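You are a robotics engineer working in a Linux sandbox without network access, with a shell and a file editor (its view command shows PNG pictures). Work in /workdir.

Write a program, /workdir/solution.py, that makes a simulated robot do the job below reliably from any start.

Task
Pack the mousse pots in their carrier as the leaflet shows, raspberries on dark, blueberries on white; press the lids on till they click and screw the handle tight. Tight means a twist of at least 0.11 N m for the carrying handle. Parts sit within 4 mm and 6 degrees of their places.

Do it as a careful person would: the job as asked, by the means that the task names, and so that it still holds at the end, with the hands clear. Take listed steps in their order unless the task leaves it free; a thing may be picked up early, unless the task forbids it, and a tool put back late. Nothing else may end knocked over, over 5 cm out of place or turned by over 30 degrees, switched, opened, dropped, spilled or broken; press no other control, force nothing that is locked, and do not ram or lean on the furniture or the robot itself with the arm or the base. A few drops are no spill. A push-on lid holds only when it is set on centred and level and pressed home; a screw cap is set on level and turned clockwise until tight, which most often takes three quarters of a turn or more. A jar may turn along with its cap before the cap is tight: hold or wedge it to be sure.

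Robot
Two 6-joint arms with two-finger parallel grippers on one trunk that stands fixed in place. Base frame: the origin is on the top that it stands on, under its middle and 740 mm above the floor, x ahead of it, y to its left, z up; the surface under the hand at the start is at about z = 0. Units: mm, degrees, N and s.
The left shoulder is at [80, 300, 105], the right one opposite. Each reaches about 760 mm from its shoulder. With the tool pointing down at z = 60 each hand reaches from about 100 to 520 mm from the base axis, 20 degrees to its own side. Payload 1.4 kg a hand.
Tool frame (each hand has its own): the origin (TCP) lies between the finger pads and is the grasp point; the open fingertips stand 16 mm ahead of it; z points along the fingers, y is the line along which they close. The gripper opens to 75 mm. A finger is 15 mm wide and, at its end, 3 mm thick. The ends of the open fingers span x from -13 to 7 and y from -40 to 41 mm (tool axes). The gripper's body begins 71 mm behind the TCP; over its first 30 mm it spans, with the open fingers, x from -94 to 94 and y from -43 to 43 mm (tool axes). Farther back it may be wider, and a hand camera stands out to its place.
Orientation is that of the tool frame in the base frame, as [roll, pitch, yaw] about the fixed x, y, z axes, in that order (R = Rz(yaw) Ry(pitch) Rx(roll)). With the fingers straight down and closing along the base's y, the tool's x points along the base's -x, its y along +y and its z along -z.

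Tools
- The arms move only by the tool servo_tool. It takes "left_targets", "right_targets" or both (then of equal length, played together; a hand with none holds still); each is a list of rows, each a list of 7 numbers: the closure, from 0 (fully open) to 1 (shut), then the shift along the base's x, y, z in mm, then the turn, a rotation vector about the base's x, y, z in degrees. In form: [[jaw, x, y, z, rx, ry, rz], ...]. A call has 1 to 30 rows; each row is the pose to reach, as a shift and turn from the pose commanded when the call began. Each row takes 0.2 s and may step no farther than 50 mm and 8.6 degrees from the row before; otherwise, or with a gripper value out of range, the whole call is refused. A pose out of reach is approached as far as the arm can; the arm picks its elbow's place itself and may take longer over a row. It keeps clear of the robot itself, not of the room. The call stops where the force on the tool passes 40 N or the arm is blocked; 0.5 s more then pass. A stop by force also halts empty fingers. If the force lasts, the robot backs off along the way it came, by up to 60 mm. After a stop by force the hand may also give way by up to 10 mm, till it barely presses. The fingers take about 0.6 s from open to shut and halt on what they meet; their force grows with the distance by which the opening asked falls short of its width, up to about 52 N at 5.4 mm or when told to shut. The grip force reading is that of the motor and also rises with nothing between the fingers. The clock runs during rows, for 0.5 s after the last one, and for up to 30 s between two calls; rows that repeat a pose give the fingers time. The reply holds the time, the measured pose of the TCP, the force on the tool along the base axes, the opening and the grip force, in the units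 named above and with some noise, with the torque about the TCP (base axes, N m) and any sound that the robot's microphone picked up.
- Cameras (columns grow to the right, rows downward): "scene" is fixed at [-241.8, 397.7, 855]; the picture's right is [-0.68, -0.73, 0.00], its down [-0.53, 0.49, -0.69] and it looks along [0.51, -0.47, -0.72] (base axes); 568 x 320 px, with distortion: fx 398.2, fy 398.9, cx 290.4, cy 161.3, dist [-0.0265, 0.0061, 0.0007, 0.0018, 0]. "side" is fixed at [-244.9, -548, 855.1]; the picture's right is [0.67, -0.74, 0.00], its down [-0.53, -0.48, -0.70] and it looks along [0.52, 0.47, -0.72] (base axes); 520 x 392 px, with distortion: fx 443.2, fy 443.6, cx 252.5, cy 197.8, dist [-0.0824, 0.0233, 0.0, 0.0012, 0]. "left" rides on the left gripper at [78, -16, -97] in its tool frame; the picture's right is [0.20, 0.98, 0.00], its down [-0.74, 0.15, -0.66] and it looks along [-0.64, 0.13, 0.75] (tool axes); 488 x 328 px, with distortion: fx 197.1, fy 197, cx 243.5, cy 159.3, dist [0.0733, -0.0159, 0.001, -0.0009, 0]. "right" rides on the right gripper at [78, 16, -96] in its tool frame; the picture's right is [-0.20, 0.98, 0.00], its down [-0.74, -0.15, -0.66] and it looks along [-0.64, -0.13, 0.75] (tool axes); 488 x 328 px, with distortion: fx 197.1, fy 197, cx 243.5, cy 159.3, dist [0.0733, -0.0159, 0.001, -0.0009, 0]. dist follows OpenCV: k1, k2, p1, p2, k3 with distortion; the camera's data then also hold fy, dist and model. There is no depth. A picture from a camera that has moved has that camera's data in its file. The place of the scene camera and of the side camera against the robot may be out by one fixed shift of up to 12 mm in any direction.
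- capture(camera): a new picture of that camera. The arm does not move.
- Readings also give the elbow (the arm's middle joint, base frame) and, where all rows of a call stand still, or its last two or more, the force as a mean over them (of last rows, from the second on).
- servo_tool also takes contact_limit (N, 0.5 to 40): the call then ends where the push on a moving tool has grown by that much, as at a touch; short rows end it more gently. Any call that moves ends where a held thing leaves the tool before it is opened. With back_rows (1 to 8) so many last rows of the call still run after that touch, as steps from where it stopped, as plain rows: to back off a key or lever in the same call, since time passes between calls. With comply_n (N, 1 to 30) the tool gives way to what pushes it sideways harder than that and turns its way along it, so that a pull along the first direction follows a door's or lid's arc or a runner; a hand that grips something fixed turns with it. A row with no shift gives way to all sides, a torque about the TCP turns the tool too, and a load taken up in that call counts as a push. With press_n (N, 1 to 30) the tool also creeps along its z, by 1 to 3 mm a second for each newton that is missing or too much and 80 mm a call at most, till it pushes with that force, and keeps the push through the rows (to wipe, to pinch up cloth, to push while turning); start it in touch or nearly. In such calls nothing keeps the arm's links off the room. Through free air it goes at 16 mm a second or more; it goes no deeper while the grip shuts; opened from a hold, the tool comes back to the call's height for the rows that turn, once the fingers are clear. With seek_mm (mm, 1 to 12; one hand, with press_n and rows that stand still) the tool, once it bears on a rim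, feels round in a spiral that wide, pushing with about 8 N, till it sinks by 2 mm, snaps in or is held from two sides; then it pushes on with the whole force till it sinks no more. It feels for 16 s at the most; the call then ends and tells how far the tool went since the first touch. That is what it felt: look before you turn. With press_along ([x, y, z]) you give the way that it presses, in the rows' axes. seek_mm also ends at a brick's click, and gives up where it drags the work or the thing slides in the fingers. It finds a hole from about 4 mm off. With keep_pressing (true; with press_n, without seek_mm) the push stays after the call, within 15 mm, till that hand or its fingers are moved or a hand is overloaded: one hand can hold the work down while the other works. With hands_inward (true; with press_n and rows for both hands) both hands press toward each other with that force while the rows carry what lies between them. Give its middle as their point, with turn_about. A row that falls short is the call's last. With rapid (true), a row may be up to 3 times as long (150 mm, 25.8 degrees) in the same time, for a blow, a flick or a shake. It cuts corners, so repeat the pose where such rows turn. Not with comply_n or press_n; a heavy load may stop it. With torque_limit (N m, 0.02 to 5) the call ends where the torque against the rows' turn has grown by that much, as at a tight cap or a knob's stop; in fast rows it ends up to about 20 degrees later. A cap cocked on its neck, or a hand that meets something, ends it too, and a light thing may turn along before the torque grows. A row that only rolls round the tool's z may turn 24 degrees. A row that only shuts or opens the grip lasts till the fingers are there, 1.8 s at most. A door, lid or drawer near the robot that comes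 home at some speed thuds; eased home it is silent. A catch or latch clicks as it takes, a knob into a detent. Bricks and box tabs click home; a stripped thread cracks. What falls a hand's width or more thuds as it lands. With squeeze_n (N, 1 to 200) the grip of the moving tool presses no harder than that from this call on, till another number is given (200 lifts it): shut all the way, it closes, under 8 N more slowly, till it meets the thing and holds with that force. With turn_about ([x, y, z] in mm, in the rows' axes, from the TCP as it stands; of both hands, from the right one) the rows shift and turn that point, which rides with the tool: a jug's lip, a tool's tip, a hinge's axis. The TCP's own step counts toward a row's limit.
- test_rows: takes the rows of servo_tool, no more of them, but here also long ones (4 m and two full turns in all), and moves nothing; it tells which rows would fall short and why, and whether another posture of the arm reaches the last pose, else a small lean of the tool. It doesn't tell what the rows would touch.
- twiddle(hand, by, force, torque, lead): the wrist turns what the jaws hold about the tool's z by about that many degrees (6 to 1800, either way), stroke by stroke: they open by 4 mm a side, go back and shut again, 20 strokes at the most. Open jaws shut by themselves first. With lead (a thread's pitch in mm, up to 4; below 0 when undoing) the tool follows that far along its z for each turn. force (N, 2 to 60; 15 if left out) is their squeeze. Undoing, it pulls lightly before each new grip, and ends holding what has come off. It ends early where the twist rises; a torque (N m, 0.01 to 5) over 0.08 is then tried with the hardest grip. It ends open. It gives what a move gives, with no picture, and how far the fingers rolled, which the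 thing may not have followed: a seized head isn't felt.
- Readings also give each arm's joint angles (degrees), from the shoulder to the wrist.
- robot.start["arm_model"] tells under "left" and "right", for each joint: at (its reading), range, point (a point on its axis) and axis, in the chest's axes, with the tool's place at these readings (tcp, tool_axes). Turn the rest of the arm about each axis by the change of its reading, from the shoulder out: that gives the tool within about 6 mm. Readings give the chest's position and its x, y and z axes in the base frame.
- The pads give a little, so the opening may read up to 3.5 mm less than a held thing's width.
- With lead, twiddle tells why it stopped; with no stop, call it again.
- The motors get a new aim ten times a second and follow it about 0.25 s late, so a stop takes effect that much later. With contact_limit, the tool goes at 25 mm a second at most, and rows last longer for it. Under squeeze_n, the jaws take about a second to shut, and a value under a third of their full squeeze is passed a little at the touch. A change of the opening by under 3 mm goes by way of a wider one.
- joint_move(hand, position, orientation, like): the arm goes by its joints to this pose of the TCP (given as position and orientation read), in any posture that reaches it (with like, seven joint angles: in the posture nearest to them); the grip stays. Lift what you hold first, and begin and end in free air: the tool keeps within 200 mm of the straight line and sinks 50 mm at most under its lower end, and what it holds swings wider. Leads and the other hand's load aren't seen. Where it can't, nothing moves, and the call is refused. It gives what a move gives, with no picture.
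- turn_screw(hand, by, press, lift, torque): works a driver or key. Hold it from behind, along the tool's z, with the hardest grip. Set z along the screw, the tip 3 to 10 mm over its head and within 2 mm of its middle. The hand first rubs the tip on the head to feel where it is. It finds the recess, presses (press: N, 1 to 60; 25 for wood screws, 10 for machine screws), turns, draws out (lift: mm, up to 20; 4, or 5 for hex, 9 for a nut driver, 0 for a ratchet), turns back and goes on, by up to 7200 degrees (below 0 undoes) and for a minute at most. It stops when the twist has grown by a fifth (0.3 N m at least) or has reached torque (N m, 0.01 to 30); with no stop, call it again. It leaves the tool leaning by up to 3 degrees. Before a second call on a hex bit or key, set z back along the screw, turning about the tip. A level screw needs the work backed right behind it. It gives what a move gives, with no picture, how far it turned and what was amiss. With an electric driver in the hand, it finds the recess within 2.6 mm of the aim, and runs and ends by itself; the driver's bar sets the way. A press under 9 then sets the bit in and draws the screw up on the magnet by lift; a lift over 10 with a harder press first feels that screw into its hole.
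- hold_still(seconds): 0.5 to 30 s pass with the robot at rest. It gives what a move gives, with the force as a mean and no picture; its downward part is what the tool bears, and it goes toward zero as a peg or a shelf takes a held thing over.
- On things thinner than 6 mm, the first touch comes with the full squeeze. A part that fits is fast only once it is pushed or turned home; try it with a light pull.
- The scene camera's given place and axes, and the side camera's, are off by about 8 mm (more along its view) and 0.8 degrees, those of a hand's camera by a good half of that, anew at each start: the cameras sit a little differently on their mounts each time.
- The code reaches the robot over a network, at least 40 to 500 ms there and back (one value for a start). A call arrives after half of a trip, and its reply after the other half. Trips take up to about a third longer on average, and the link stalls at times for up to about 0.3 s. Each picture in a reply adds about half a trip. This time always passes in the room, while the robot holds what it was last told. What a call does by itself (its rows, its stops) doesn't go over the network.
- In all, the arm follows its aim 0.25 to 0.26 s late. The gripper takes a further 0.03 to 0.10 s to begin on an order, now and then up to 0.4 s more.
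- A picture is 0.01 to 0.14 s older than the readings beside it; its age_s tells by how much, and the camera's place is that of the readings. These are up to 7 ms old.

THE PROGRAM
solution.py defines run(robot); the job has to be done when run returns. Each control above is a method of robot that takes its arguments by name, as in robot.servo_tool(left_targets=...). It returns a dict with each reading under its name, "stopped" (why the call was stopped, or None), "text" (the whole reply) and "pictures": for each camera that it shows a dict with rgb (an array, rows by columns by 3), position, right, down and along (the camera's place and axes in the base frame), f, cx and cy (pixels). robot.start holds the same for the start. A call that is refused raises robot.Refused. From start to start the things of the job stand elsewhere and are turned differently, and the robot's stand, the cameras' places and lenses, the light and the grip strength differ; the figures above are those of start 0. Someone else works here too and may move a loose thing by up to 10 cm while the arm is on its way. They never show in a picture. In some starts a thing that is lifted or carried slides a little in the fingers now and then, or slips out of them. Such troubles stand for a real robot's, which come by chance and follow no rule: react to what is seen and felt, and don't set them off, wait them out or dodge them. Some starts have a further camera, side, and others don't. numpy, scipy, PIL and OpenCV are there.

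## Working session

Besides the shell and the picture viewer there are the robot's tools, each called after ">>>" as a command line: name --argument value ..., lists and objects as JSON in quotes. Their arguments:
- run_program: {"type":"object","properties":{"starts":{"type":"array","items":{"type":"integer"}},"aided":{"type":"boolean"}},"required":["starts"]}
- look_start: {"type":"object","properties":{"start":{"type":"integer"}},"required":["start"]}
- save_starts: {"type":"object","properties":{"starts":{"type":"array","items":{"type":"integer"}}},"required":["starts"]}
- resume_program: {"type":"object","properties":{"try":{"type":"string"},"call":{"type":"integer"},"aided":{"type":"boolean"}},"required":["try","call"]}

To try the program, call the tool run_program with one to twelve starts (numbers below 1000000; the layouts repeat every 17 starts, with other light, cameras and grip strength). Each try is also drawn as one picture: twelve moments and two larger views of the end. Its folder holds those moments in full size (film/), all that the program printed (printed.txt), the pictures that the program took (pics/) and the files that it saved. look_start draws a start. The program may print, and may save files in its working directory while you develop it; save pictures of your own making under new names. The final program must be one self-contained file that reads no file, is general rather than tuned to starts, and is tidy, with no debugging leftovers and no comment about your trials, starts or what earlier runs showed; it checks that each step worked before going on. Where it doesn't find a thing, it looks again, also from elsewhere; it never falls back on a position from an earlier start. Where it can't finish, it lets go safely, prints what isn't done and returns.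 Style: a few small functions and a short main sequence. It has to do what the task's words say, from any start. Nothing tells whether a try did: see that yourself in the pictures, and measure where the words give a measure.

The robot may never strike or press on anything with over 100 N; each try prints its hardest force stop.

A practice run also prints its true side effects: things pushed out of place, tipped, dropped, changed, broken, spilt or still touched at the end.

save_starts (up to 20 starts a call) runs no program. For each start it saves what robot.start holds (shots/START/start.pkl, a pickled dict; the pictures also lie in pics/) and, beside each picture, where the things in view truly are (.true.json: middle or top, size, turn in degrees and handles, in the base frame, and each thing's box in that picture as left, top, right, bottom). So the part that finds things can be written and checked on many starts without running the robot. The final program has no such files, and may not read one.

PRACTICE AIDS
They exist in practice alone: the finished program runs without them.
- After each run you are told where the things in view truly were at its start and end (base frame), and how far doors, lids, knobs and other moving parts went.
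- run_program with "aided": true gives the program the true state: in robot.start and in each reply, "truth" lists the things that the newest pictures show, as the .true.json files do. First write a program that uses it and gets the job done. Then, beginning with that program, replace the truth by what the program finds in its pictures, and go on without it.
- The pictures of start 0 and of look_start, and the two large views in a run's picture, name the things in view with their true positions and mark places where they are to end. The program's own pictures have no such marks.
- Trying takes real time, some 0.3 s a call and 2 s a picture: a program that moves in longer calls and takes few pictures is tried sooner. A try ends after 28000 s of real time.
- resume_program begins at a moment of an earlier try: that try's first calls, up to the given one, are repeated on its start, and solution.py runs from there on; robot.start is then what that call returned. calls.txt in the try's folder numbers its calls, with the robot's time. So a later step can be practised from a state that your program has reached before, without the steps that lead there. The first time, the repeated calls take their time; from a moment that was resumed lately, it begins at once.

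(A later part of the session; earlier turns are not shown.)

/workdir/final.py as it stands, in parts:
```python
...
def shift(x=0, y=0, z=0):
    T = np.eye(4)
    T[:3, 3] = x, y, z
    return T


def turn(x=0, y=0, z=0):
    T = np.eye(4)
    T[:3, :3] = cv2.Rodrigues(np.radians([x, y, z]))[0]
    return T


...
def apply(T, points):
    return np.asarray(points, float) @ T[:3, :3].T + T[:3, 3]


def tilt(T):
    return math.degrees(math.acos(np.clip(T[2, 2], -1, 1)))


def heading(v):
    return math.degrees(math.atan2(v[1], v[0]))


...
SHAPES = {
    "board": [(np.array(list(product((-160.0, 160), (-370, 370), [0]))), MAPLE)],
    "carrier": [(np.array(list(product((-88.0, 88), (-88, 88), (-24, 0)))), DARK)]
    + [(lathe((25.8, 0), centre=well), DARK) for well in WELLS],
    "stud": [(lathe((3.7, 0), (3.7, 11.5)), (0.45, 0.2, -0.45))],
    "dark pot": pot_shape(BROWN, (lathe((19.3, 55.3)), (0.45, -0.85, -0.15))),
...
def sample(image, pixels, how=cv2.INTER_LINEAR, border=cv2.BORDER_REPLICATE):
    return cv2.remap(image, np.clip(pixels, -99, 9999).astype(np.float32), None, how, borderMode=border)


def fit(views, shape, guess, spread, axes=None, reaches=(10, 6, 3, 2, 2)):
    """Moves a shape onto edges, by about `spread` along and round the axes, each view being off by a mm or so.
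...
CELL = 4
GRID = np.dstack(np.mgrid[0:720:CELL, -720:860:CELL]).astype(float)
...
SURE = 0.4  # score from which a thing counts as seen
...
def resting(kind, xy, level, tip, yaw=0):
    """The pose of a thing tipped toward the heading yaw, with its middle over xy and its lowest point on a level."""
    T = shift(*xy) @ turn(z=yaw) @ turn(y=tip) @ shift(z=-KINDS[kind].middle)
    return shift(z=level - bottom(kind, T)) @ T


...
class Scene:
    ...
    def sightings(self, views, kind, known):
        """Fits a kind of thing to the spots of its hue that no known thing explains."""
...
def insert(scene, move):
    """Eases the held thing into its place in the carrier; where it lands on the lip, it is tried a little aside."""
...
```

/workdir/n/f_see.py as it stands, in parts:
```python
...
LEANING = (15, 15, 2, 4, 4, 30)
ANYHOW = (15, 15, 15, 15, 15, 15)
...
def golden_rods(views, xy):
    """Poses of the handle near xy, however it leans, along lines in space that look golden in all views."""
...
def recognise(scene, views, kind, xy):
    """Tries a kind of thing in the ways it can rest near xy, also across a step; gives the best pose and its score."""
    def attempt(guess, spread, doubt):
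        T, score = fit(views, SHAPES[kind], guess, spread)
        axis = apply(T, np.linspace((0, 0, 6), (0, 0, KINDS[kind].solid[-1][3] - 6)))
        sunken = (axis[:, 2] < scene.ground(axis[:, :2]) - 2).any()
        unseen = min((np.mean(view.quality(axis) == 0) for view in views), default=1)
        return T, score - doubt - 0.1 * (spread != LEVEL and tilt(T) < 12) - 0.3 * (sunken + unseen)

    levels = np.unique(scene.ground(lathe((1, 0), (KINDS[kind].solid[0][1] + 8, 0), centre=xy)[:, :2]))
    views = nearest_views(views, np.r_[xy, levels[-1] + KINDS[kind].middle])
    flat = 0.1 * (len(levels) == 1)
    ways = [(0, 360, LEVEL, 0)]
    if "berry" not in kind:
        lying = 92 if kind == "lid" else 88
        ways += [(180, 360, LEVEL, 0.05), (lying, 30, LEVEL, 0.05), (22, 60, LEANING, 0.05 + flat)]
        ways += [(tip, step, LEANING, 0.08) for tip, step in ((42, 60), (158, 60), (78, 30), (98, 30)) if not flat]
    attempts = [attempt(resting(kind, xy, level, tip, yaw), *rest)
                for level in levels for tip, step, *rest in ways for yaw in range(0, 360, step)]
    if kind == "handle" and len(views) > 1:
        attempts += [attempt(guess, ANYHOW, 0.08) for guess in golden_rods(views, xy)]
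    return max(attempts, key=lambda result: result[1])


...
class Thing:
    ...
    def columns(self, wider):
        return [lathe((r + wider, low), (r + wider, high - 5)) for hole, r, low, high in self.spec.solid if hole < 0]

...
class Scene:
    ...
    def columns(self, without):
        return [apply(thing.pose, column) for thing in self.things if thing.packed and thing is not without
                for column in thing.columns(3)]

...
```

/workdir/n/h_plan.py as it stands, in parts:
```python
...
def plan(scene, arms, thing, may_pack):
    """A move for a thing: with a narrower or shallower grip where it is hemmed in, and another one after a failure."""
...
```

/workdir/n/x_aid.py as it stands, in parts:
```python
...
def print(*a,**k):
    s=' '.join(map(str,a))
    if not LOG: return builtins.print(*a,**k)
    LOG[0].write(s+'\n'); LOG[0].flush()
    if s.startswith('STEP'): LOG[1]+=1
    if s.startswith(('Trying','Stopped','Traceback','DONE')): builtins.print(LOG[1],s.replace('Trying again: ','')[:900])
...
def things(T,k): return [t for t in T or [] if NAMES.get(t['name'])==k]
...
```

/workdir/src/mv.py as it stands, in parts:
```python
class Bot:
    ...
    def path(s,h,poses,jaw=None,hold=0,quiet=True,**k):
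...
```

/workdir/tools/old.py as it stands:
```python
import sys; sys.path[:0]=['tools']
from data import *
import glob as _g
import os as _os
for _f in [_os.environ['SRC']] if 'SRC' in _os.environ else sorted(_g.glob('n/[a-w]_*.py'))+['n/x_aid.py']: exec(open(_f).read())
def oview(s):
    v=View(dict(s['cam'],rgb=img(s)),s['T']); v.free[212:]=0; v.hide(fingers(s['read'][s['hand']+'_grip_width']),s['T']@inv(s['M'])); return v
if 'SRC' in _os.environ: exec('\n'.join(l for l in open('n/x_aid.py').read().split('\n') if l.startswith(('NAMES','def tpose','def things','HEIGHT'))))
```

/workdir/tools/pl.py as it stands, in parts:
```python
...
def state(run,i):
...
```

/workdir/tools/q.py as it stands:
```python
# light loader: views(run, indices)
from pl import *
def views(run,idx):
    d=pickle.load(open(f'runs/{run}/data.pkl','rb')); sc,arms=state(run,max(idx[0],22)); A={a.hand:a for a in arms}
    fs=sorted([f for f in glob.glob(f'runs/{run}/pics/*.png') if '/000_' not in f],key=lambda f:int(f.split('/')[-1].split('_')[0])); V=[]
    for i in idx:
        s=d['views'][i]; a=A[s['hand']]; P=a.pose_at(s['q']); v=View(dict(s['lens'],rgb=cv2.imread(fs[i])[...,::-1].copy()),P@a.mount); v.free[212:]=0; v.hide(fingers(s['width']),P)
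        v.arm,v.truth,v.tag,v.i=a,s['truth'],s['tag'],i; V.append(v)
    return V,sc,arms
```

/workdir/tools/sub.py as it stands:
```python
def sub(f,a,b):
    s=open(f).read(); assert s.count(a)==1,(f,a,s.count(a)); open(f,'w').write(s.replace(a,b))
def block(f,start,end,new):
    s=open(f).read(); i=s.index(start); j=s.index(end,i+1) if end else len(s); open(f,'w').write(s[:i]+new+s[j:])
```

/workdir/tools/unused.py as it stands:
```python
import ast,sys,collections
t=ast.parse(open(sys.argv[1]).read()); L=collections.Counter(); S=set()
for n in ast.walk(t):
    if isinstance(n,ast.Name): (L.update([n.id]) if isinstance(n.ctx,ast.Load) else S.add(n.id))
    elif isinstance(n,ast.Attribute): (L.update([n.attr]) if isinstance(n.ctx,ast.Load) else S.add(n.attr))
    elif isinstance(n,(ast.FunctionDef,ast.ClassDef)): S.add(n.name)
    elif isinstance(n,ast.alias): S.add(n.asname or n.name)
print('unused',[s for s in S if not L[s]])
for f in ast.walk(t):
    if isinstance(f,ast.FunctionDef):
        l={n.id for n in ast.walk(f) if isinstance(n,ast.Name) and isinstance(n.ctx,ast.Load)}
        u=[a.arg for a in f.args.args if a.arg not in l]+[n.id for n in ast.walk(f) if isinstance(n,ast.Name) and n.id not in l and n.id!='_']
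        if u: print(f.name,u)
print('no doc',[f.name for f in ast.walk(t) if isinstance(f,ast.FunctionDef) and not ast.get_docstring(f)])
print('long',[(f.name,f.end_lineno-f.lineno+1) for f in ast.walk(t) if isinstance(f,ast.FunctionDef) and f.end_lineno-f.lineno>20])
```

```bash
cd /workdir && export OMP_NUM_THREADS=1 OPENBLAS_NUM_THREADS=1; cat > /tmp/e2.py <<'E'
import sys; sys.path.insert(0,'tools')
from sub import *
f='n/f_see.py'
sub(f,"""        attempts += [attempt(guess, ANYHOW, 0.08) for guess in golden_rods(views, xy)]
""","""        foot = max(attempts, key=lambda result: result[1])[0] @ shift(z=8)
        attempts += [attempt(foot @ turn(y=sag) @ shift(z=-8), LEANING, 0.12) for sag in (-10, 10)]
        attempts += [attempt(guess, ANYHOW, 0.08) for guess in golden_rods(views, xy)]
""")
E
python3 /tmp/e2.py; cat > tools/s3.py <<'E'
from q import *
run='034_start19'
sc,arms=state(run,209); th=sc.things[-1]
for idx in ([203,204,205],[208,209],[208,209,210],[208,209,210,211],[209,210],[209,210,211],[215,216],[216,217],[216,217,218]):
    V=views(run,idx)[0]
    for v in V: v.columns=sc.columns(th)
    xy=np.array([230,-245.])
    T,s=recognise(sc,V,'handle',xy); print(idx,apply(T,(0,0,57)).round(),round(tilt(T)),round(s,2))
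th.pose=T; th.attempts=2; th.failures=1
t0=time.time()
try: m=plan(sc,arms,th,True); print(th.spec.grip)
except Trouble as e: print(e)
print(time.time()-t0)
E
python3 tools/s3.py
```

```text
[203, 204, 205] [ 221. -293.   47.] 98 0.35
[208, 209] [ 228. -292.   55.] 88 0.21
[208, 209, 210] [ 194. -216.   55.] 88 0.21
[208, 209, 210, 211] [ 229. -195.   55.] 88 0.18
[209, 210] [ 221. -291.   47.] 96 0.43
[209, 210, 211] [ 221. -289.   49.] 97 0.36
[215, 216] [ 230. -291.   55.] 88 0.43
[216, 217] [ 222. -291.   47.] 96 0.49
[216, 217, 218] [ 221. -290.   48.] 97 0.43
 plan right cost 16.4 lean 65 room 22 inset 0,0 goal [359. -44.  15.] tip 0 n 169 [-55.  -2. 138.  65.  24.  45.] [ 41. -15. 142. -13.  -0.   2.]
102
1.1076915264129639
```

```bash
cd /workdir && export OMP_NUM_THREADS=1 OPENBLAS_NUM_THREADS=1; nproc; grep -n "DROP white" -A14 runs/034_start30/log.txt | cut -c1-150 | grep -v "entry\|round" | head -40; cat > tools/s5.py <<'E'
from q import *
run='034_start4'
for idx in ([31,32],[32,33],[32,33,34],[33,34,35],[34,35,36]):
    V,sc,arms=views(run,idx); th=sc.things[1]
    tr=[t for v in V for t in things(v.truth,'dark pot')]; 
    if idx[0]==31: print(tr[:2])
    xy=np.array([526,-121.])
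    T,s=recognise(sc,V,'dark pot',xy); print(idx,apply(T,(0,0,29)).round(),round(tilt(T)),round(s,2), 'room',sample(sc.room,((xy-GRID[0,0])/CELL)[None,None,::-1]))
    for T,s,k in sc.sightings(V,'dark pot',[t for t in sc.things if t.score>SURE]): print('     ',apply(T,(0,0,29)).round(),round(tilt(T)),round(s,2))
E
python3 tools/s5.py
```

```text
1
66:Trying DROP white pot [195. 211. 198.]
67-Trying again: the white pot slipped out of the fingers.
68-    carrier s0.86 [ 1.1 -0.8  0.4 -0.1] | err [ 1.6 -1.9  0.4]
69-  v46 seen [122.2 289.2  29.3] T180.0 s0.79 | err [ 0.2 11.2  0.3] T180
70-  v47 seen [122.3 283.2  29.8] T180.0 s0.39 | err [0.3 5.2 0.8] T180
71-  v48 seen [120.  278.2  29.3] T180.0 s0.50 | err [-2.   0.2  0.3] T180
72-  v49 seen [120.2 278.2  29.2] T180.0 s0.44 | err [-1.8  0.2  0.2] T180
73-  v50 seen [120.1 277.9  29.3] T180.0 s0.54 | err [-1.9 -0.1  0.3] T180
74-  mouth [[0.57 0.69 0.35 0.83]
75- [0.57 0.69 0.35 0.82]]
76-  v51 seat [ 454.2 -125.5   52.5] T0.0 s0.59 | err [-0.8  0.5  0.5] T0
77-    carrier s0.98 [-1.3  2.9  0.5  0.5] | err [0.4 1.1 0.5]
78-    local s0.00 [ 454.52 -123.99   23.51] 
79-    off 1.5 true [ 0.6 -1.3] z52.0 T0
80-  v52 seat [335.1 -50.8  52.7] T0.0 s0.71 | err [0.1 1.2 0.7] T0
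[{'name': 'dark mousse pot', 'centre': [526.0, -121.0, 36.0], 'size': [53.0, 53.0, 58.0], 'yaw': 136.0, 'tilt': 120, 'foot_top_z': [-9.0, 81.0]}, {'name': 'dark mousse pot', 'centre': [466.0, -18.0, 52.0], 'size': [53.0, 53.0, 58.0], 'yaw': 8.0, 'tilt': 0, 'foot_top_z': [23.0, 81.0]}]
[31, 32] [ 527. -113.   41.] 88 0.25 room [[14.]]
      [434. -39.  75.] 23 0.15
      [536.  13.  44.] 98 0.14
      [ 521. -119.   38.] 45 0.25
      [ 626. -505.   26.] 88 0.23
      [ 686. -552.   29.] 0 0.13
      [ 335. -102.   58.] 20 0.24
      [ 487. -126.   69.] 78 0.14
[32, 33] [ 537. -110.   30.] 77 0.35 room [[14.]]
      [446. -43.  75.] 21 0.18
      [514.  22.  26.] 88 0.26
      [ 626. -505.   26.] 88 0.23
      [ 686. -552.   29.] 0 0.13
      [ 337. -115.   58.] 23 0.19
      [352. -44.  59.] 21 0.18
      [ 456. -142.   75.] 21 0.18
[32, 33, 34] [ 536. -111.   30.] 77 0.23 room [[14.]]
      [441. -39.  75.] 16 0.23
      [ 524. -120.   39.] 48 0.24
      [ 569. -559.   26.] 88 0.26
      [514.  25.  26.] 88 0.16
      [ 605. -613.   26.] 88 0.2
      [ 337. -115.   58.] 23 0.19
      [352. -44.  59.] 21 0.18
[33, 34, 35] [ 524. -121.   39.] 47 0.26 room [[14.]]
      [ 569. -559.   26.] 88 0.26
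      [441. -37.  75.] 16 0.17
      [ 524. -121.   39.] 46 0.26
      [ 606. -613.   26.] 88 0.2
      [528.   4.  26.] 88 0.07
      [ 343. -122.   50.] 21 0.11
      [342. -67.  49.] 88 0.07
[34, 35, 36] [ 526. -120.   41.] 88 0.25 room [[14.]]
      [ 525. -120.   41.] 88 0.21
      [434. -41.  65.] 88 0.19
      [324. -97.  59.] 22 0.27
      [ 383. -119.   75.] 20 0.19
      [344. -14.  51.] 22 0.33
      [528.   4.  26.] 88 0.07
      [ 442. -132.   69.] 101 0.09
```

```bash
cd /workdir && export OMP_NUM_THREADS=1 OPENBLAS_NUM_THREADS=1; cat > tools/s5.py <<'E'
from q import *
run='034_start4'
for idx in ([31,32],[32,33],[32,33,34],[33,34,35],[34,35,36]):
    V,sc,arms=views(run,idx); th=sc.things[1]
    xy=np.array([526,-121.])
    T,s=max((fit(V,SHAPES['dark pot'],resting('dark pot',xy,l,122,yaw),LEANING) for l in (0,15) for yaw in range(0,360,30)),key=lambda r:r[1])
    print(idx,apply(T,(0,0,29)).round(),round(tilt(T)),round(heading(T[:,2])),round(s,2))
th.pose=T
try: m=plan(sc,arms,th,True)
except Trouble as e: print(e)
E
time python3 tools/s5.py; cat tools/o7.py
```

```text
[31, 32] [ 529. -122.   36.] 122 -2 0.36
[32, 33] [ 532. -117.   35.] 121 -23 0.5
[32, 33, 34] [ 528. -121.   36.] 121 -3 0.48
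[33, 34, 35] [ 527. -121.   37.] 121 0 0.47
[34, 35, 36] [ 528. -121.   37.] 122 1 0.48
there is no way to grip the dark pot
# survey regression: rebuild the Scene from the first 24 views and compare with the truth
from ds import *
from multiprocessing import Pool
def one(run):
    V,arms,d=load2(run,align=False,upto=24); sc=Scene(V[2:],d['carrier']); o=run
    for t in d['all']:
        k=NAMES.get(t['name'])
        if k in(None,'carrier'): continue
        c=np.array(t['centre']); th=min([x for x in sc.things if x.kind==k],key=lambda x:norm(apply(x.pose,(0,0,t['size'][2]/2))-c)); e=apply(th.pose,(0,0,t['size'][2]/2))-c
        o+=f" {k[0]}{th.score*100:.0f}"
        if norm(e)>6 or (abs(tilt(th.pose)-t['tilt'])>6 and 'berry' not in k): o+=f"(BAD e{norm(e):.0f} T{tilt(th.pose):.0f}/{t['tilt']})"
    return o
if __name__=='__main__': print('\n'.join(Pool(2).map(one,sys.argv[1:])))
real	0m4.464s
user	0m4.389s
sys	0m0.072s
```

```bash
cd /workdir && export OMP_NUM_THREADS=1 OPENBLAS_NUM_THREADS=1; cat fin; ./fin final.py; grep -n '.\{121,\}' final.py; python3 tools/unused.py final.py; wc -l final.py; diff good_033.py final.py; time SRC=final.py python3 tools/fake2.py 11 2>&1 | tail -5
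```

```text
#!/bin/sh
cat n/[a-w]_*.py | grep -v '  #D$' | python3 -c "import sys; sys.stdout.write(sys.stdin.read().rstrip()+'\n')" > ${1:-solution.py}
python3 -c "exec(open('${1:-solution.py}').read())"
unused ['__init__', '_']
no doc ['shift', 'turn', 'from_vector', 'to_vector', 'apply', 'tilt', 'heading', 'shoulder', 'link_angles', 'pot_shape', 'fingers', 'camera_pose', 'sample', 'grid_at', 'blur', 'find_carrier', 'find_board', 'nearest_views', 'parts_at', 'box_distance', 'ring_distance', 'cheapest', 'close_view', 'set_down', 'retry', 'assemble', 'left_to_do', 'stand_back', 'run', '__init__', 'flat', 'pixels', 'hide', '__init__', 'read', 'set_errors', 'pose_at', 'joints_for', 'pose', 'span', 'send', 'check_hold', 'rise', 'travel', 'park', 'align', 'grip', 'attempt', '__init__', 'middle', 'columns', 'distance', '__init__', 'move_carrier', 'packed', 'columns', 'placed', 'misfit']
long [('fit', 22), ('recognise', 24), ('easiest_move', 30), ('insert', 25), ('pack', 25)]
1575 final.py
382c382
<         self.opening, self.barred = 75, []
---
>         self.opening, self.barred, self.way_back = 75, [], []
529a530
>         detours += [[(q[0], q) for q in self.way_back]]
555a557
>         self.way_back = stops[-2::-1] or self.way_back
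791a794,795
>         foot = max(attempts, key=lambda result: result[1])[0] @ shift(z=8)
>         attempts += [attempt(foot @ turn(y=sag) @ shift(z=-8), LEANING, 0.12) for sag in (-10, 10)]
1078c1082,1083
<         gaps = arm.gaps([poses[i] for i in within], opening, without)
---
>         poses = [poses[i] for i in within]
>         gaps, handle = arm.gaps(poses, opening, without), arm.scene.things[-1]
1079a1085,1088
>         if handle is not without and tilt(handle.pose) < 30:  # it would topple at a touch
>             centres, radii = hand_balls(arm.hand, opening)
>             gaps = handle.distance([apply(T, centres) for T in poses]) - radii
>             costs[within] += 8 * np.exp(-abs(gaps.min(1)) / 10)
1130c1139,1140
<     if may_pack and 0 in thing.spec.tips and ("berry" not in thing.kind or tilt(thing.pose) < 10):
---
>     right_it_first = tilt(thing.pose) > 10 and ("berry" in thing.kind or thing.failures % 3 == 2)
>     if may_pack and 0 in thing.spec.tips and not right_it_first:
1136c1146,1154
<             yield shift(*point), resting(thing.kind, (0, 0), 0, signed), 6 + thing.attempts + detour + tip / 6
---
>             T = resting(thing.kind, (0, 0), 0, signed)
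>             centre = apply(T, (0, 0, thing.spec.solid[-1][3] / 2))
>             yield shift(*point), shift(*-centre[:2]) @ T, 6 + thing.attempts + detour + tip / 6
> 
> 
> def averted(arm, poses):
>     """From 0 to 1, how far a thing would lie with its top away from the arm, which then can hardly stand it up."""
>     away = poses[:, :2, 3] - shoulder(arm.hand)[:2]
>     return np.clip((poses[:, :2, 2] * away).sum(1) / norm(away, axis=1) + 0.3, 0, 1) * (poses[:, 2, 2] < 0.2)
1160c1178,1179
<                 puts[a, lean, p] = efforts(arm, place @ SPINS @ attitude @ grasp, letting_go(spec.width), thing)
---
>                 ends = place @ SPINS @ attitude
>                 puts[a, lean, p] = efforts(arm, ends @ grasp, letting_go(spec.width), thing) + 12 * averted(arm, ends)
1172c1191
<     whim = DICE.normal(0, min(thing.failures, 4), (2, 3))
---
>     whim = DICE.normal(0, min(max(thing.failures, thing.attempts - 5), 4), (2, 3))
Trying again: the handle doesn't get tight.
Trying again: the handle doesn't get tight.
Stopped: the handle doesn't get tight. Not done: tightening the handle.
2094.4000000000406 106
real	1m7.811s
user	1m7.619s
sys	0m0.167s
```

```bash
cd /workdir && export OMP_NUM_THREADS=1 OPENBLAS_NUM_THREADS=1; time timeout 400 python3 tools/o7.py 034_start28 034_start4 034_start19 032_start210 032_start216 032_start220 2>&1 | cut -c1-200
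```

```text
034_start28 d74 w68(BAD e262 T180/0) b93 w68(BAD e2 T180/0) b88 d72 r76 l82 l77 l75 l62 h68 r75
034_start4 d65 r84 w66(BAD e189 T180/0) b89 w66(BAD e2 T180/0) b89 d76 r78 l49 l80 l80 l76 h81
034_start19 d78 r80 w68(BAD e4 T180/0) b83 w68(BAD e266 T180/22) b88 d74 r78 l63 l83 l69 l77 h80
032_start210
032_start216
032_start220
real	2m19.799s
user	4m31.695s
sys	0m0.812s
```

```bash
cd /workdir && cp final.py solution.py && cp final.py final_035.py; grep -c '#D' solution.py; grep -n "print(" solution.py
```

```text
0
1468:            print(f"Trying again: {trouble}.")
1540:            print(f"Trying again: {trouble}.")
1571:        print(f"Stopped: {trouble}. Not done: {', '.join(left_to_do(scene))}.")
1575:        print(f"The arms stay where they are: {trouble}.")
```

>>> run_program --starts '[340,343,344,350,352,356,341,342,346,349,351,353]' --aided false

```text
start 340: the program ran to its end; ended at 1674 s after 1088 calls; force stops 0; side effects: none; picture: runs/035_start340/film.png
truly, at the start (base frame, mm): pot carrier middle [220.0, -115.0, 33.0], turned -113.0 degrees; dark mousse pot middle [443.0, 116.0, 44.0], turned -54.0 degrees; raspberry middle [386.0, 242.0, 25.0], turned -23.0 degrees; white mousse pot middle [115.0, 149.0, 26.0], turned 85.0 degrees; blueberry middle [317.0, 284.0, 24.0], turned 116.0 degrees; white mousse pot middle [329.0, 169.0, 44.0], turned -59.0 degrees; blueberry middle [242.0, 190.0, 24.0], turned 178.0 degrees; dark mousse pot middle [397.0, -59.0, 44.0], turned -4.0 degrees; raspberry middle [490.0, -177.0, 25.0], turned -174.0 degrees; dome lid middle [490.0, -263.0, 31.0], turned -108.0 degrees; dome lid middle [483.0, -110.0, 31.0], turned 54.0 degrees; dome lid middle [499.0, -414.0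, 31.0], turned 30.0 degrees; dome lid middle [287.0, -381.0, 31.0], turned -133.0 degrees; carrying handle middle [379.0, -302.0, 73.0], turned 67.0 degrees; maple board middle [351.0, -76.0, 8.0], turned -89.0 degrees; mousse pot leaflet middle [637.0, -50.0, 133.0], turned -90.0 degrees
truly, at the end (base frame, mm): pot carrier middle [219.0, -114.0, 33.0], turned -113.0 degrees; dark mousse pot middle [283.0, -88.0, 52.0], turned -93.0 degrees; white mousse pot middle [245.0, -177.0, 52.0], turned -54.0 degrees; blueberry middle [247.0, -176.0, 82.0], turned 43.0 degrees; white mousse pot middle [192.0, -48.0, 52.0], turned -157.0 degrees; blueberry middle [192.0, -49.0, 82.0], turned 135.0 degrees; dark mousse pot middle [155.0, -141.0, 52.0], turned 21.0 degrees; raspberry middle [282.0, -88.0, 83.0], turned -147.0 degrees; dome lid middle [283.0, -88.0, 89.0], turned -60.0 degrees; dome lid middle [155.0, -141.0, 89.0], turned 91.0 degrees; dome lid middle [192.0, -48.0, 89.0], turned 87.0 degrees; dome lid middle [245.0, -177.0, 89.0], turned -128.0 degrees; carrying handle middle [219.0, -114.0, 96.0], turned 114.0 degrees
Trying again: what looked like a white pot is none.
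Trying again: the white pot is no longer where it was.

start 343: the program ran to its end; ended at 1674 s after 1162 calls; force stops 0; side effects: none; picture: runs/035_start343/film.png
truly, at the start (base frame, mm): pot carrier middle [315.0, 29.0, 33.0], turned 175.0 degrees; dark mousse pot middle [474.0, 50.0, 44.0], turned 73.0 degrees; raspberry middle [449.0, 165.0, 25.0], turned 151.0 degrees; white mousse pot middle [316.0, 371.0, 44.0], turned 75.0 degrees; blueberry middle [325.0, 273.0, 24.0], turned -7.0 degrees; white mousse pot middle [500.0, 357.0, 44.0], turned 172.0 degrees; blueberry middle [405.0, 276.0, 24.0], turned 48.0 degrees; dark mousse pot middle [159.0, 200.0, 29.0], turned -131.0 degrees; raspberry middle [216.0, -148.0, 25.0], turned -62.0 degrees; dome lid middle [317.0, -251.0, 31.0], turned 6.0 degrees; dome lid middle [470.0, -310.0, 31.0], turned -85.0 degrees; dome lid middle [172.0, 18.0, 24.0], turned 67.0 degrees; dome lid middle [480.0, -151.0, 31.0], turned -120.0 degrees; carrying handle middle [170.0, -83.0, 57.0], turned 130.0 degrees; maple board middle [353.0, 40.0, 8.0], turned -90.0 degrees; mousse pot leaflet middle [636.0, 20.0, 133.0], turned -89.0 degrees
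truly, at the end (base frame, mm): pot carrier middle [315.0, 28.0, 33.0], turned 175.0 degrees; dark mousse pot middle [269.0, 81.0, 52.0], turned 55.0 degrees; raspberry middle [358.0, -23.0, 83.0], turned 127.0 degrees; white mousse pot middle [261.0, -16.0, 52.0], turned -11.0 degrees; blueberry middle [261.0, -16.0, 82.0], turned -61.0 degrees; white mousse pot middle [367.0, 74.0, 52.0], turned 135.0 degrees; blueberry middle [367.0, 73.0, 82.0], turned 13.0 degrees; dark mousse pot middle [359.0, -24.0, 52.0], turned -164.0 degrees; raspberry middle [267.0, 81.0, 83.0], turned 30.0 degrees; dome lid middle [269.0, 81.0, 89.0], turned 52.0 degrees; dome lid middle [367.0, 74.0, 89.0], turned -26.0 degrees; dome lid middle [261.0, -16.0, 89.0], turned 73.0 degrees; dome lid middle [359.0, -24.0, 89.0], turned -94.0 degrees; carrying handle middle [315.0, 28.0, 96.0], turned 156.0 degrees
Trying again: the raspberry is off its place.
Trying again: the raspberry is off its place.

start 344: the program ran to its end; ended at 1760 s after 1135 calls; force stops 0; side effects: none; picture: runs/035_start344/film.png
truly, at the start (base frame, mm): pot carrier middle [409.0, -57.0, 33.0], turned -101.0 degrees; dark mousse pot middle [486.0, -212.0, 44.0], turned -176.0 degrees; raspberry middle [263.0, 19.0, 25.0], turned 86.0 degrees; white mousse pot middle [467.0, 120.0, 44.0], turned 113.0 degrees; blueberry middle [494.0, 210.0, 24.0], turned -177.0 degrees; white mousse pot middle [379.0, 287.0, 44.0], turned 130.0 degrees; blueberry middle [197.0, 164.0, 24.0], turned -97.0 degrees; dark mousse pot middle [289.0, 99.0, 44.0], turned 29.0 degrees; raspberry middle [273.0, -101.0, 25.0], turned -63.0 degrees; dome lid middle [267.0, -323.0, 31.0], turned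 30.0 degrees; dome lid middle [558.0, -337.0, 16.0], turned -2.0 degrees; dome lid middle [242.0, -408.0, 31.0], turned 29.0 degrees; dome lid middle [195.0, -69.0, 31.0], turned -143.0 degrees; carrying handle middle [475.0, -383.0, 72.0], turned 119.0 degrees; maple board middle [353.0, -60.0, 8.0], turned -90.0 degrees; mousse pot leaflet middle [633.0, -23.0, 133.0], turned -91.0 degrees
truly, at the end (base frame, mm): pot carrier middle [410.0, -57.0, 33.0], turned -101.0 degrees; dark mousse pot middle [351.0, -96.0, 52.0], turned -154.0 degrees; raspberry middle [468.0, -18.0, 83.0], turned 57.0 degrees; white mousse pot middle [448.0, -114.0, 52.0], turned 115.0 degrees; blueberry middle [370.0, 0.0, 82.0], turned 152.0 degrees; white mousse pot middle [370.0, 2.0, 52.0], turned -16.0 degrees; blueberry middle [448.0, -115.0, 82.0], turned -147.0 degrees; dark mousse pot middle [466.0, -19.0, 52.0], turned 9.0 degrees; raspberry middle [351.0, -96.0, 83.0], turned -54.0 degrees; dome lid middle [351.0, -96.0, 89.0], turned 69.0 degrees; dome lid middle [370.0, 2.0, 89.0], turned 57.0 degrees; dome lid middle [448.0, -114.0, 89.0], turned 77.0 degrees; dome lid middle [466.0, -19.0, 89.0], turned -166.0 degrees; carrying handle middle [410.0, -57.0, 96.0], turned 168.0 degrees
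Trying again: the white pot slipped out of the fingers.

start 350: the program ran to its end; ended at 1804 s after 1075 calls; force stops 0; side effects: none; picture: runs/035_start350/film.png
truly, at the start (base frame, mm): pot carrier middle [333.0, -89.0, 33.0], turned -92.0 degrees; dark mousse pot middle [134.0, 56.0, 26.0], turned -97.0 degrees; raspberry middle [398.0, 97.0, 25.0], turned -92.0 degrees; white mousse pot middle [462.0, 47.0, 44.0], turned -111.0 degrees; blueberry middle [338.0, 191.0, 24.0], turned -89.0 degrees; white mousse pot middle [266.0, 271.0, 44.0], turned 156.0 degrees; blueberry middle [447.0, 242.0, 24.0], turned -100.0 degrees; dark mousse pot middle [346.0, 306.0, 29.0], turned -24.0 degrees; raspberry middle [209.0, -128.0, 25.0], turned -20.0 degrees; dome lid middle [463.0, -431.0, 31.0], turned 177.0 degrees; dome lid middle [405.0, -345.0, 31.0], turned 36.0 degrees; dome lid middle [289.0, -219.0, 31.0], turned -82.0 degrees; dome lid middle [379.0, -435.0, 31.0], turned -158.0 degrees; carrying handle middle [501.0, -128.0, 72.0], turned 38.0 degrees; maple board middle [353.0, -90.0, 8.0], turned -92.0 degrees; mousse pot leaflet middle [640.0, -110.0, 133.0], turned -90.0 degrees
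truly, at the end (base frame, mm): pot carrier middle [333.0, -89.0, 33.0], turned -93.0 degrees; dark mousse pot middle [282.0, -135.0, 52.0], turned -13.0 degrees; raspberry middle [281.0, -137.0, 83.0], turned -102.0 degrees; white mousse pot middle [379.0, -141.0, 52.0], turned -116.0 degrees; blueberry middle [286.0, -38.0, 82.0], turned -122.0 degrees; white mousse pot middle [285.0, -38.0, 52.0], turned 100.0 degrees; blueberry middle [378.0, -142.0, 82.0], turned -143.0 degrees; dark mousse pot middle [383.0, -41.0, 52.0], turned -52.0 degrees; raspberry middle [383.0, -42.0, 83.0], turned -16.0 degrees; dome lid middle [383.0, -41.0, 89.0], turned -132.0 degrees; dome lid middle [379.0, -141.0, 89.0], turned 74.0 degrees; dome lid middle [282.0, -135.0, 89.0], turned -102.0 degrees; dome lid middle [285.0, -38.0, 89.0], turned -96.0 degrees; carrying handle middle [333.0, -89.0, 96.0], turned 55.0 degrees
Trying again: the raspberry is off its place.

start 352: the program ran to its end; ended at 2193 s after 1429 calls; force stops 0; side effects: none; picture: runs/035_start352/film.png
truly, at the start (base frame, mm): pot carrier middle [333.0, -60.0, 33.0], turned -90.0 degrees; dark mousse pot middle [274.0, 294.0, 44.0], turned -45.0 degrees; raspberry middle [161.0, 110.0, 10.0], turned 22.0 degrees; white mousse pot middle [494.0, 14.0, 44.0], turned -54.0 degrees; blueberry middle [202.0, 328.0, 9.0], turned -114.0 degrees; white mousse pot middle [199.0, -16.0, 44.0], turned 159.0 degrees; blueberry middle [455.0, 287.0, 24.0], turned -21.0 degrees; dark mousse pot middle [379.0, 244.0, 44.0], turned 112.0 degrees; raspberry middle [180.0, 206.0, 10.0], turned 27.0 degrees; dome lid middle [316.0, -229.0, 31.0], turned 116.0 degrees; dome lid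 middle [455.0, -402.0, 31.0], turned 110.0 degrees; dome lid middle [234.0, -204.0, 31.0], turned 95.0 degrees; dome lid middle [250.0, -361.0, 31.0], turned -176.0 degrees; carrying handle middle [508.0, -334.0, 72.0], turned 178.0 degrees; maple board middle [353.0, -60.0, 8.0], turned -90.0 degrees; mousse pot leaflet middle [648.0, -53.0, 133.0], turned -91.0 degrees
truly, at the end (base frame, mm): pot carrier middle [333.0, -60.0, 33.0], turned -90.0 degrees; dark mousse pot middle [284.0, -109.0, 52.0], turned -104.0 degrees; raspberry middle [384.0, -11.0, 83.0], turned 42.0 degrees; white mousse pot middle [382.0, -110.0, 52.0], turned -67.0 degrees; blueberry middle [383.0, -110.0, 82.0], turned -17.0 degrees; white mousse pot middle [285.0, -11.0, 52.0], turned 158.0 degrees; blueberry middle [285.0, -11.0, 82.0], turned -73.0 degrees; dark mousse pot middle [383.0, -12.0, 52.0], turned 78.0 degrees; raspberry middle [283.0, -110.0, 83.0], turned -23.0 degrees; dome lid middle [284.0, -109.0, 89.0], turned 134.0 degrees; dome lid middle [285.0, -11.0, 89.0], turned 129.0 degrees; dome lid middle [383.0, -12.0, 89.0], turned 116.0 degrees; dome lid middle [382.0, -110.0, 89.0], turned -133.0 degrees; carrying handle middle [333.0, -60.0, 96.0], turned -142.0 degrees
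Trying again: the raspberry is off its place.
Trying again: the raspberry is off its place.
Trying again: the blueberry is off its place.
Trying again: the blueberry is off its place.

start 356: the program ran to its end; ended at 1489 s after 1062 calls; force stops 0; side effects: none; picture: runs/035_start356/film.png
truly, at the start (base frame, mm): pot carrier middle [333.0, -60.0, 33.0], turned -90.0 degrees; dark mousse pot middle [512.0, 217.0, 44.0], turned -145.0 degrees; raspberry middle [246.0, 305.0, 25.0], turned 10.0 degrees; white mousse pot middle [421.0, 113.0, 44.0], turned 29.0 degrees; blueberry middle [317.0, 303.0, 24.0], turned 133.0 degrees; white mousse pot middle [130.0, 48.0, 26.0], turned 90.0 degrees; blueberry middle [306.0, 139.0, 24.0], turned -145.0 degrees; dark mousse pot middle [417.0, 304.0, 44.0], turned 76.0 degrees; raspberry middle [501.0, -45.0, 25.0], turned -140.0 degrees; dome lid middle [218.0, -203.0, 31.0], turned 34.0 degrees; dome lid middle [459.0, -204.0, 31.0], turned -102.0 degrees; dome lid middle [472.0, -118.0, 31.0], turned 167.0 degrees; dome lid middle [327.0, -243.0, 31.0], turned 160.0 degrees; carrying handle middle [452.0, -361.0, 72.0], turned 85.0 degrees; maple board middle [353.0, -60.0, 8.0], turned -90.0 degrees; mousse pot leaflet middle [648.0, -58.0, 133.0], turned -90.0 degrees
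truly, at the end (base frame, mm): pot carrier middle [332.0, -60.0, 33.0], turned -90.0 degrees; dark mousse pot middle [283.0, -108.0, 52.0], turned 166.0 degrees; raspberry middle [285.0, -109.0, 83.0], turned -13.0 degrees; white mousse pot middle [380.0, -108.0, 52.0], turned 8.0 degrees; blueberry middle [380.0, -108.0, 82.0], turned 85.0 degrees; white mousse pot middle [284.0, -11.0, 52.0], turned 167.0 degrees; blueberry middle [285.0, -11.0, 82.0], turned -165.0 degrees; dark mousse pot middle [381.0, -10.0, 52.0], turned 27.0 degrees; raspberry middle [382.0, -11.0, 83.0], turned -141.0 degrees; dome lid middle [381.0, -10.0, 89.0], turned 11.0 degrees; dome lid middle [380.0, -108.0, 89.0], turned -110.0 degrees; dome lid middle [284.0, -11.0, 89.0], turned -167.0 degrees; dome lid middle [283.0, -108.0, 89.0], turned 170.0 degrees; carrying handle middle [332.0, -60.0, 96.0], turned 137.0 degrees
Trying again: the left arm was held up on its way.

start 341: the program ran to its end; ended at 2234 s after 1552 calls; force stops 0; side effects: none; picture: runs/035_start341/film.png
truly, at the start (base frame, mm): pot carrier middle [364.0, -29.0, 33.0], turned 93.0 degrees; dark mousse pot middle [431.0, 106.0, 44.0], turned -89.0 degrees; raspberry middle [327.0, 149.0, 25.0], turned 2.0 degrees; white mousse pot middle [495.0, 216.0, 44.0], turned 14.0 degrees; blueberry middle [235.0, 22.0, 24.0], turned 38.0 degrees; white mousse pot middle [401.0, 333.0, 35.0], turned -94.0 degrees; blueberry middle [302.0, 342.0, 9.0], turned 35.0 degrees; dark mousse pot middle [220.0, 299.0, 44.0], turned -67.0 degrees; raspberry middle [156.0, 6.0, 10.0], turned -138.0 degrees; dome lid middle [248.0, -354.0, 31.0], turned 88.0 degrees; dome lid middle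 [456.0, -202.0, 31.0], turned -13.0 degrees; dome lid middle [380.0, -259.0, 31.0], turned 92.0 degrees; dome lid middle [198.0, -63.0, 31.0], turned -23.0 degrees; carrying handle middle [390.0, -350.0, 72.0], turned 26.0 degrees; maple board middle [353.0, -65.0, 8.0], turned -89.0 degrees; mousse pot leaflet middle [631.0, -115.0, 133.0], turned -90.0 degrees
truly, at the end (base frame, mm): pot carrier middle [364.0, -30.0, 33.0], turned 93.0 degrees; dark mousse pot middle [411.0, 22.0, 52.0], turned -88.0 degrees; raspberry middle [412.0, 21.0, 83.0], turned -20.0 degrees; white mousse pot middle [415.0, -75.0, 52.0], turned -21.0 degrees; blueberry middle [314.0, 15.0, 82.0], turned 74.0 degrees; white mousse pot middle [313.0, 16.0, 52.0], turned 169.0 degrees; blueberry middle [415.0, -75.0, 82.0], turned -105.0 degrees; dark mousse pot middle [317.0, -81.0, 52.0], turned -137.0 degrees; raspberry middle [319.0, -81.0, 83.0], turned -165.0 degrees; dome lid middle [411.0, 22.0, 89.0], turned 121.0 degrees; dome lid middle [313.0, 16.0, 89.0], turned 16.0 degrees; dome lid middle [317.0, -81.0, 89.0], turned 79.0 degrees; dome lid middle [415.0, -75.0, 89.0], turned -51.0 degrees; carrying handle middle [364.0, -30.0, 96.0], turned 79.0 degrees
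Trying again: the raspberry is off its place.
Trying again: the blueberry is off its place.
Trying again: the blueberry is off its place.
Trying again: the blueberry slipped out of the fingers.

start 342: the program ran to its end; ended at 2181 s after 1646 calls; force stops 0; side effects: none; picture: runs/035_start342/film.png
truly, at the start (base frame, mm): pot carrier middle [235.0, -225.0, 33.0], turned 171.0 degrees; dark mousse pot middle [317.0, 129.0, 44.0], turned 83.0 degrees; raspberry middle [215.0, 31.0, 25.0], turned -115.0 degrees; white mousse pot middle [436.0, 299.0, 44.0], turned -44.0 degrees; blueberry middle [317.0, 258.0, 24.0], turned 3.0 degrees; white mousse pot middle [169.0, 257.0, 35.0], turned 38.0 degrees; blueberry middle [279.0, 345.0, 9.0], turned 45.0 degrees; dark mousse pot middle [141.0, 164.0, 26.0], turned 104.0 degrees; raspberry middle [494.0, -26.0, 25.0], turned 139.0 degrees; dome lid middle [203.0, -73.0, 31.0], turned 107.0 degrees; dome lid middle [346.0, -428.0, 31.0], turned 173.0 degrees; dome lid middle [487.0, -105.0, 31.0], turned 145.0 degrees; dome lid middle [239.0, -396.0, 31.0], turned -159.0 degrees; carrying handle middle [453.0, -223.0, 72.0], turned -17.0 degrees; maple board middle [358.0, -70.0, 8.0], turned -90.0 degrees; mousse pot leaflet middle [642.0, -60.0, 133.0], turned -90.0 degrees
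truly, at the end (base frame, mm): pot carrier middle [235.0, -224.0, 33.0], turned 171.0 degrees; dark mousse pot middle [194.0, -168.0, 52.0], turned 41.0 degrees; raspberry middle [194.0, -168.0, 83.0], turned -137.0 degrees; white mousse pot middle [178.0, -265.0, 52.0], turned -150.0 degrees; blueberry middle [289.0, -181.0, 82.0], turned -126.0 degrees; white mousse pot middle [290.0, -182.0, 52.0], turned -158.0 degrees; blueberry middle [178.0, -265.0, 82.0], turned -8.0 degrees; dark mousse pot middle [275.0, -280.0, 52.0], turned 179.0 degrees; raspberry middle [276.0, -281.0, 83.0], turned 108.0 degrees; dome lid middle [275.0, -280.0, 89.0], turned 48.0 degrees; dome lid middle [178.0, -265.0, 89.0], turned -165.0 degrees; dome lid middle [194.0, -168.0, 89.0], turned 154.0 degrees; dome lid middle [290.0, -182.0, 89.0], turned -110.0 degrees; carrying handle middle [235.0, -224.0, 96.0], turned -7.0 degrees
Trying again: the blueberry is off its place.

start 346: the program ran to its end; ended at 1622 s after 1193 calls; force stops 0; side effects: none; picture: runs/035_start346/film.png
truly, at the start (base frame, mm): pot carrier middle [333.0, 40.0, 33.0], turned -90.0 degrees; dark mousse pot middle [311.0, 439.0, 35.0], turned -8.0 degrees; raspberry middle [452.0, 246.0, 25.0], turned -174.0 degrees; white mousse pot middle [304.0, 335.0, 44.0], turned 89.0 degrees; blueberry middle [178.0, 150.0, 10.0], turned 67.0 degrees; white mousse pot middle [206.0, 252.0, 44.0], turned -91.0 degrees; blueberry middle [297.0, 263.0, 24.0], turned -16.0 degrees; dark mousse pot middle [167.0, 37.0, 29.0], turned 3.0 degrees; raspberry middle [470.0, 180.0, 25.0], turned 90.0 degrees; dome lid middle [494.0, -221.0, 31.0], turned -159.0 degrees; dome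 lid middle [175.0, -203.0, 25.0], turned 79.0 degrees; dome lid middle [281.0, -309.0, 31.0], turned 149.0 degrees; dome lid middle [395.0, -281.0, 31.0], turned 162.0 degrees; carrying handle middle [505.0, -15.0, 72.0], turned 156.0 degrees; maple board middle [353.0, 40.0, 8.0], turned -90.0 degrees; mousse pot leaflet middle [652.0, 35.0, 133.0], turned -90.0 degrees
truly, at the end (base frame, mm): pot carrier middle [332.0, 40.0, 33.0], turned -90.0 degrees; dark mousse pot middle [283.0, -8.0, 52.0], turned -112.0 degrees; raspberry middle [381.0, 89.0, 83.0], turned 143.0 degrees; white mousse pot middle [381.0, -9.0, 52.0], turned 51.0 degrees; blueberry middle [380.0, -9.0, 82.0], turned 32.0 degrees; white mousse pot middle [283.0, 90.0, 52.0], turned -131.0 degrees; blueberry middle [284.0, 90.0, 82.0], turned -48.0 degrees; dark mousse pot middle [381.0, 90.0, 52.0], turned 44.0 degrees; raspberry middle [284.0, -9.0, 83.0], turned 57.0 degrees; dome lid middle [283.0, 90.0, 89.0], turned -109.0 degrees; dome lid middle [381.0, -9.0, 89.0], turned 158.0 degrees; dome lid middle [283.0, -8.0, 89.0], turned -156.0 degrees; dome lid middle [381.0, 90.0, 89.0], turned -145.0 degrees; carrying handle middle [332.0, 40.0, 96.0], turned 176.0 degrees
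Trying again: what looked like a raspberry is none.

start 349: the program ran to its end; ended at 2668 s after 1823 calls; force stops 0; side effects: none; picture: runs/035_start349/film.png
truly, at the start (base frame, mm): pot carrier middle [306.0, 5.0, 33.0], turned -180.0 degrees; dark mousse pot middle [336.0, 189.0, 44.0], turned -40.0 degrees; raspberry middle [177.0, 111.0, 10.0], turned 102.0 degrees; white mousse pot middle [130.0, 192.0, 26.0], turned -87.0 degrees; blueberry middle [265.0, 423.0, 10.0], turned -169.0 degrees; white mousse pot middle [372.0, 393.0, 44.0], turned -17.0 degrees; blueberry middle [166.0, 357.0, 9.0], turned 54.0 degrees; dark mousse pot middle [290.0, 337.0, 44.0], turned 119.0 degrees; raspberry middle [182.0, 305.0, 10.0], turned 121.0 degrees; dome lid middle [471.0, -122.0, 31.0], turned 152.0 degrees; dome lid middle [482.0, 28.0, 31.0], turned 79.0 degrees; dome lid middle [407.0, -319.0, 31.0], turned 83.0 degrees; dome lid middle [238.0, -130.0, 31.0], turned 103.0 degrees; carrying handle middle [479.0, -276.0, 72.0], turned 66.0 degrees; maple board middle [353.0, 40.0, 8.0], turned -90.0 degrees; mousse pot leaflet middle [636.0, 52.0, 133.0], turned -92.0 degrees
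truly, at the end (base frame, mm): pot carrier middle [306.0, 5.0, 33.0], turned 180.0 degrees; dark mousse pot middle [356.0, -44.0, 52.0], turned -70.0 degrees; raspberry middle [357.0, -43.0, 83.0], turned 82.0 degrees; white mousse pot middle [258.0, -44.0, 52.0], turned 125.0 degrees; blueberry middle [257.0, -44.0, 82.0], turned 58.0 degrees; white mousse pot middle [355.0, 53.0, 52.0], turned -76.0 degrees; blueberry middle [355.0, 52.0, 82.0], turned 154.0 degrees; dark mousse pot middle [257.0, 54.0, 52.0], turned 55.0 degrees; raspberry middle [258.0, 54.0, 83.0], turned -25.0 degrees; dome lid middle [356.0, -44.0, 89.0], turned 152.0 degrees; dome lid middle [355.0, 53.0, 89.0], turned 92.0 degrees; dome lid middle [258.0, -44.0, 89.0], turned 116.0 degrees; dome lid middle [257.0, 54.0, 89.0], turned 103.0 degrees; carrying handle middle [306.0, 5.0, 96.0], turned 117.0 degrees
Trying again: the raspberry is off its place.
Trying again: the raspberry slipped out of the fingers.
Trying again: the blueberry is off its place.

start 351: the program ran to its end; ended at 2060 s after 1350 calls; force stops 0; side effects: none; picture: runs/035_start351/film.png
truly, at the start (base frame, mm): pot carrier middle [214.0, -72.0, 33.0], turned 153.0 degrees; dark mousse pot middle [353.0, 129.0, 44.0], turned 134.0 degrees; raspberry middle [500.0, 140.0, 25.0], turned -105.0 degrees; white mousse pot middle [444.0, 49.0, 44.0], turned 52.0 degrees; blueberry middle [361.0, 29.0, 24.0], turned -77.0 degrees; white mousse pot middle [385.0, 304.0, 44.0], turned -62.0 degrees; blueberry middle [264.0, 335.0, 9.0], turned -111.0 degrees; dark mousse pot middle [392.0, -41.0, 44.0], turned -150.0 degrees; raspberry middle [146.0, 120.0, 10.0], turned -90.0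 degrees; dome lid middle [259.0, -405.0, 31.0], turned -37.0 degrees; dome lid middle [473.0, -216.0, 31.0], turned 42.0 degrees; dome lid middle [379.0, -260.0, 31.0], turned -135.0 degrees; dome lid middle [492.0, -125.0, 31.0], turned 148.0 degrees; carrying handle middle [335.0, -365.0, 31.0], turned -152.0 degrees; maple board middle [353.0, -60.0, 8.0], turned -90.0 degrees; mousse pot leaflet middle [640.0, -60.0, 133.0], turned -90.0 degrees
truly, at the end (base frame, mm): pot carrier middle [211.0, -72.0, 33.0], turned 149.0 degrees; dark mousse pot middle [193.0, -4.0, 52.0], turned 92.0 degrees; raspberry middle [194.0, -3.0, 83.0], turned 159.0 degrees; white mousse pot middle [277.0, -54.0, 52.0], turned 30.0 degrees; blueberry middle [142.0, -89.0, 82.0], turned -108.0 degrees; white mousse pot middle [143.0, -90.0, 52.0], turned -140.0 degrees; blueberry middle [277.0, -55.0, 82.0], turned 138.0 degrees; dark mousse pot middle [228.0, -139.0, 52.0], turned -149.0 degrees; raspberry middle [228.0, -139.0, 83.0], turned 146.0 degrees; dome lid middle [143.0, -90.0, 89.0], turned 42.0 degrees; dome lid middle [277.0, -54.0, 89.0], turned 72.0 degrees; dome lid middle [193.0, -4.0, 89.0], turned -74.0 degrees; dome lid middle [228.0, -139.0, 89.0], turned 167.0 degrees; carrying handle middle [211.0, -72.0, 96.0], turned -134.0 degrees
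Trying again: the raspberry is off its place.
Trying again: the raspberry is off its place.
Trying again: the raspberry is off its place.

start 353: the program ran to its end; ended at 1541 s after 1238 calls; force stops 0; side effects: none; picture: runs/035_start353/film.png
truly, at the start (base frame, mm): pot carrier middle [395.0, -89.0, 33.0], turned -166.0 degrees; dark mousse pot middle [227.0, 302.0, 29.0], turned 86.0 degrees; raspberry middle [226.0, 66.0, 25.0], turned -166.0 degrees; white mousse pot middle [166.0, 229.0, 29.0], turned -91.0 degrees; blueberry middle [202.0, -180.0, 24.0], turned -129.0 degrees; white mousse pot middle [383.0, 231.0, 44.0], turned 87.0 degrees; blueberry middle [341.0, 116.0, 24.0], turned 108.0 degrees; dark mousse pot middle [305.0, 298.0, 29.0], turned -6.0 degrees; raspberry middle [211.0, -75.0, 25.0], turned -31.0 degrees; dome lid middle [179.0, -386.0, 26.0], turned 75.0 degrees; dome lid middle [245.0, -282.0, 31.0], turned 5.0 degrees; dome lid middle [459.0, -383.0, 31.0], turned 7.0 degrees; dome lid middle [354.0, -293.0, 31.0], turned 176.0 degrees; carrying handle middle [291.0, -469.0, 72.0], turned 52.0 degrees; maple board middle [353.0, -110.0, 8.0], turned -90.0 degrees; mousse pot leaflet middle [629.0, -94.0, 133.0], turned -91.0 degrees
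truly, at the end (base frame, mm): pot carrier middle [394.0, -89.0, 33.0], turned -166.0 degrees; dark mousse pot middle [335.0, -53.0, 52.0], turned 16.0 degrees; raspberry middle [336.0, -53.0, 83.0], turned 169.0 degrees; white mousse pot middle [430.0, -31.0, 52.0], turned -138.0 degrees; blueberry middle [357.0, -148.0, 82.0], turned -136.0 degrees; white mousse pot middle [357.0, -149.0, 52.0], turned 46.0 degrees; blueberry middle [430.0, -32.0, 82.0], turned 80.0 degrees; dark mousse pot middle [453.0, -126.0, 52.0], turned -26.0 degrees; raspberry middle [453.0, -127.0, 83.0], turned -68.0 degrees; dome lid middle [357.0, -149.0, 89.0], turned 91.0 degrees; dome lid middle [453.0, -126.0, 89.0], turned 37.0 degrees; dome lid middle [430.0, -31.0, 89.0], turned 52.0 degrees; dome lid middle [335.0, -53.0, 89.0], turned -141.0 degrees; carrying handle middle [394.0, -89.0, 96.0], turned 111.0 degrees
Trying again: the fingers missed the white pot.
```

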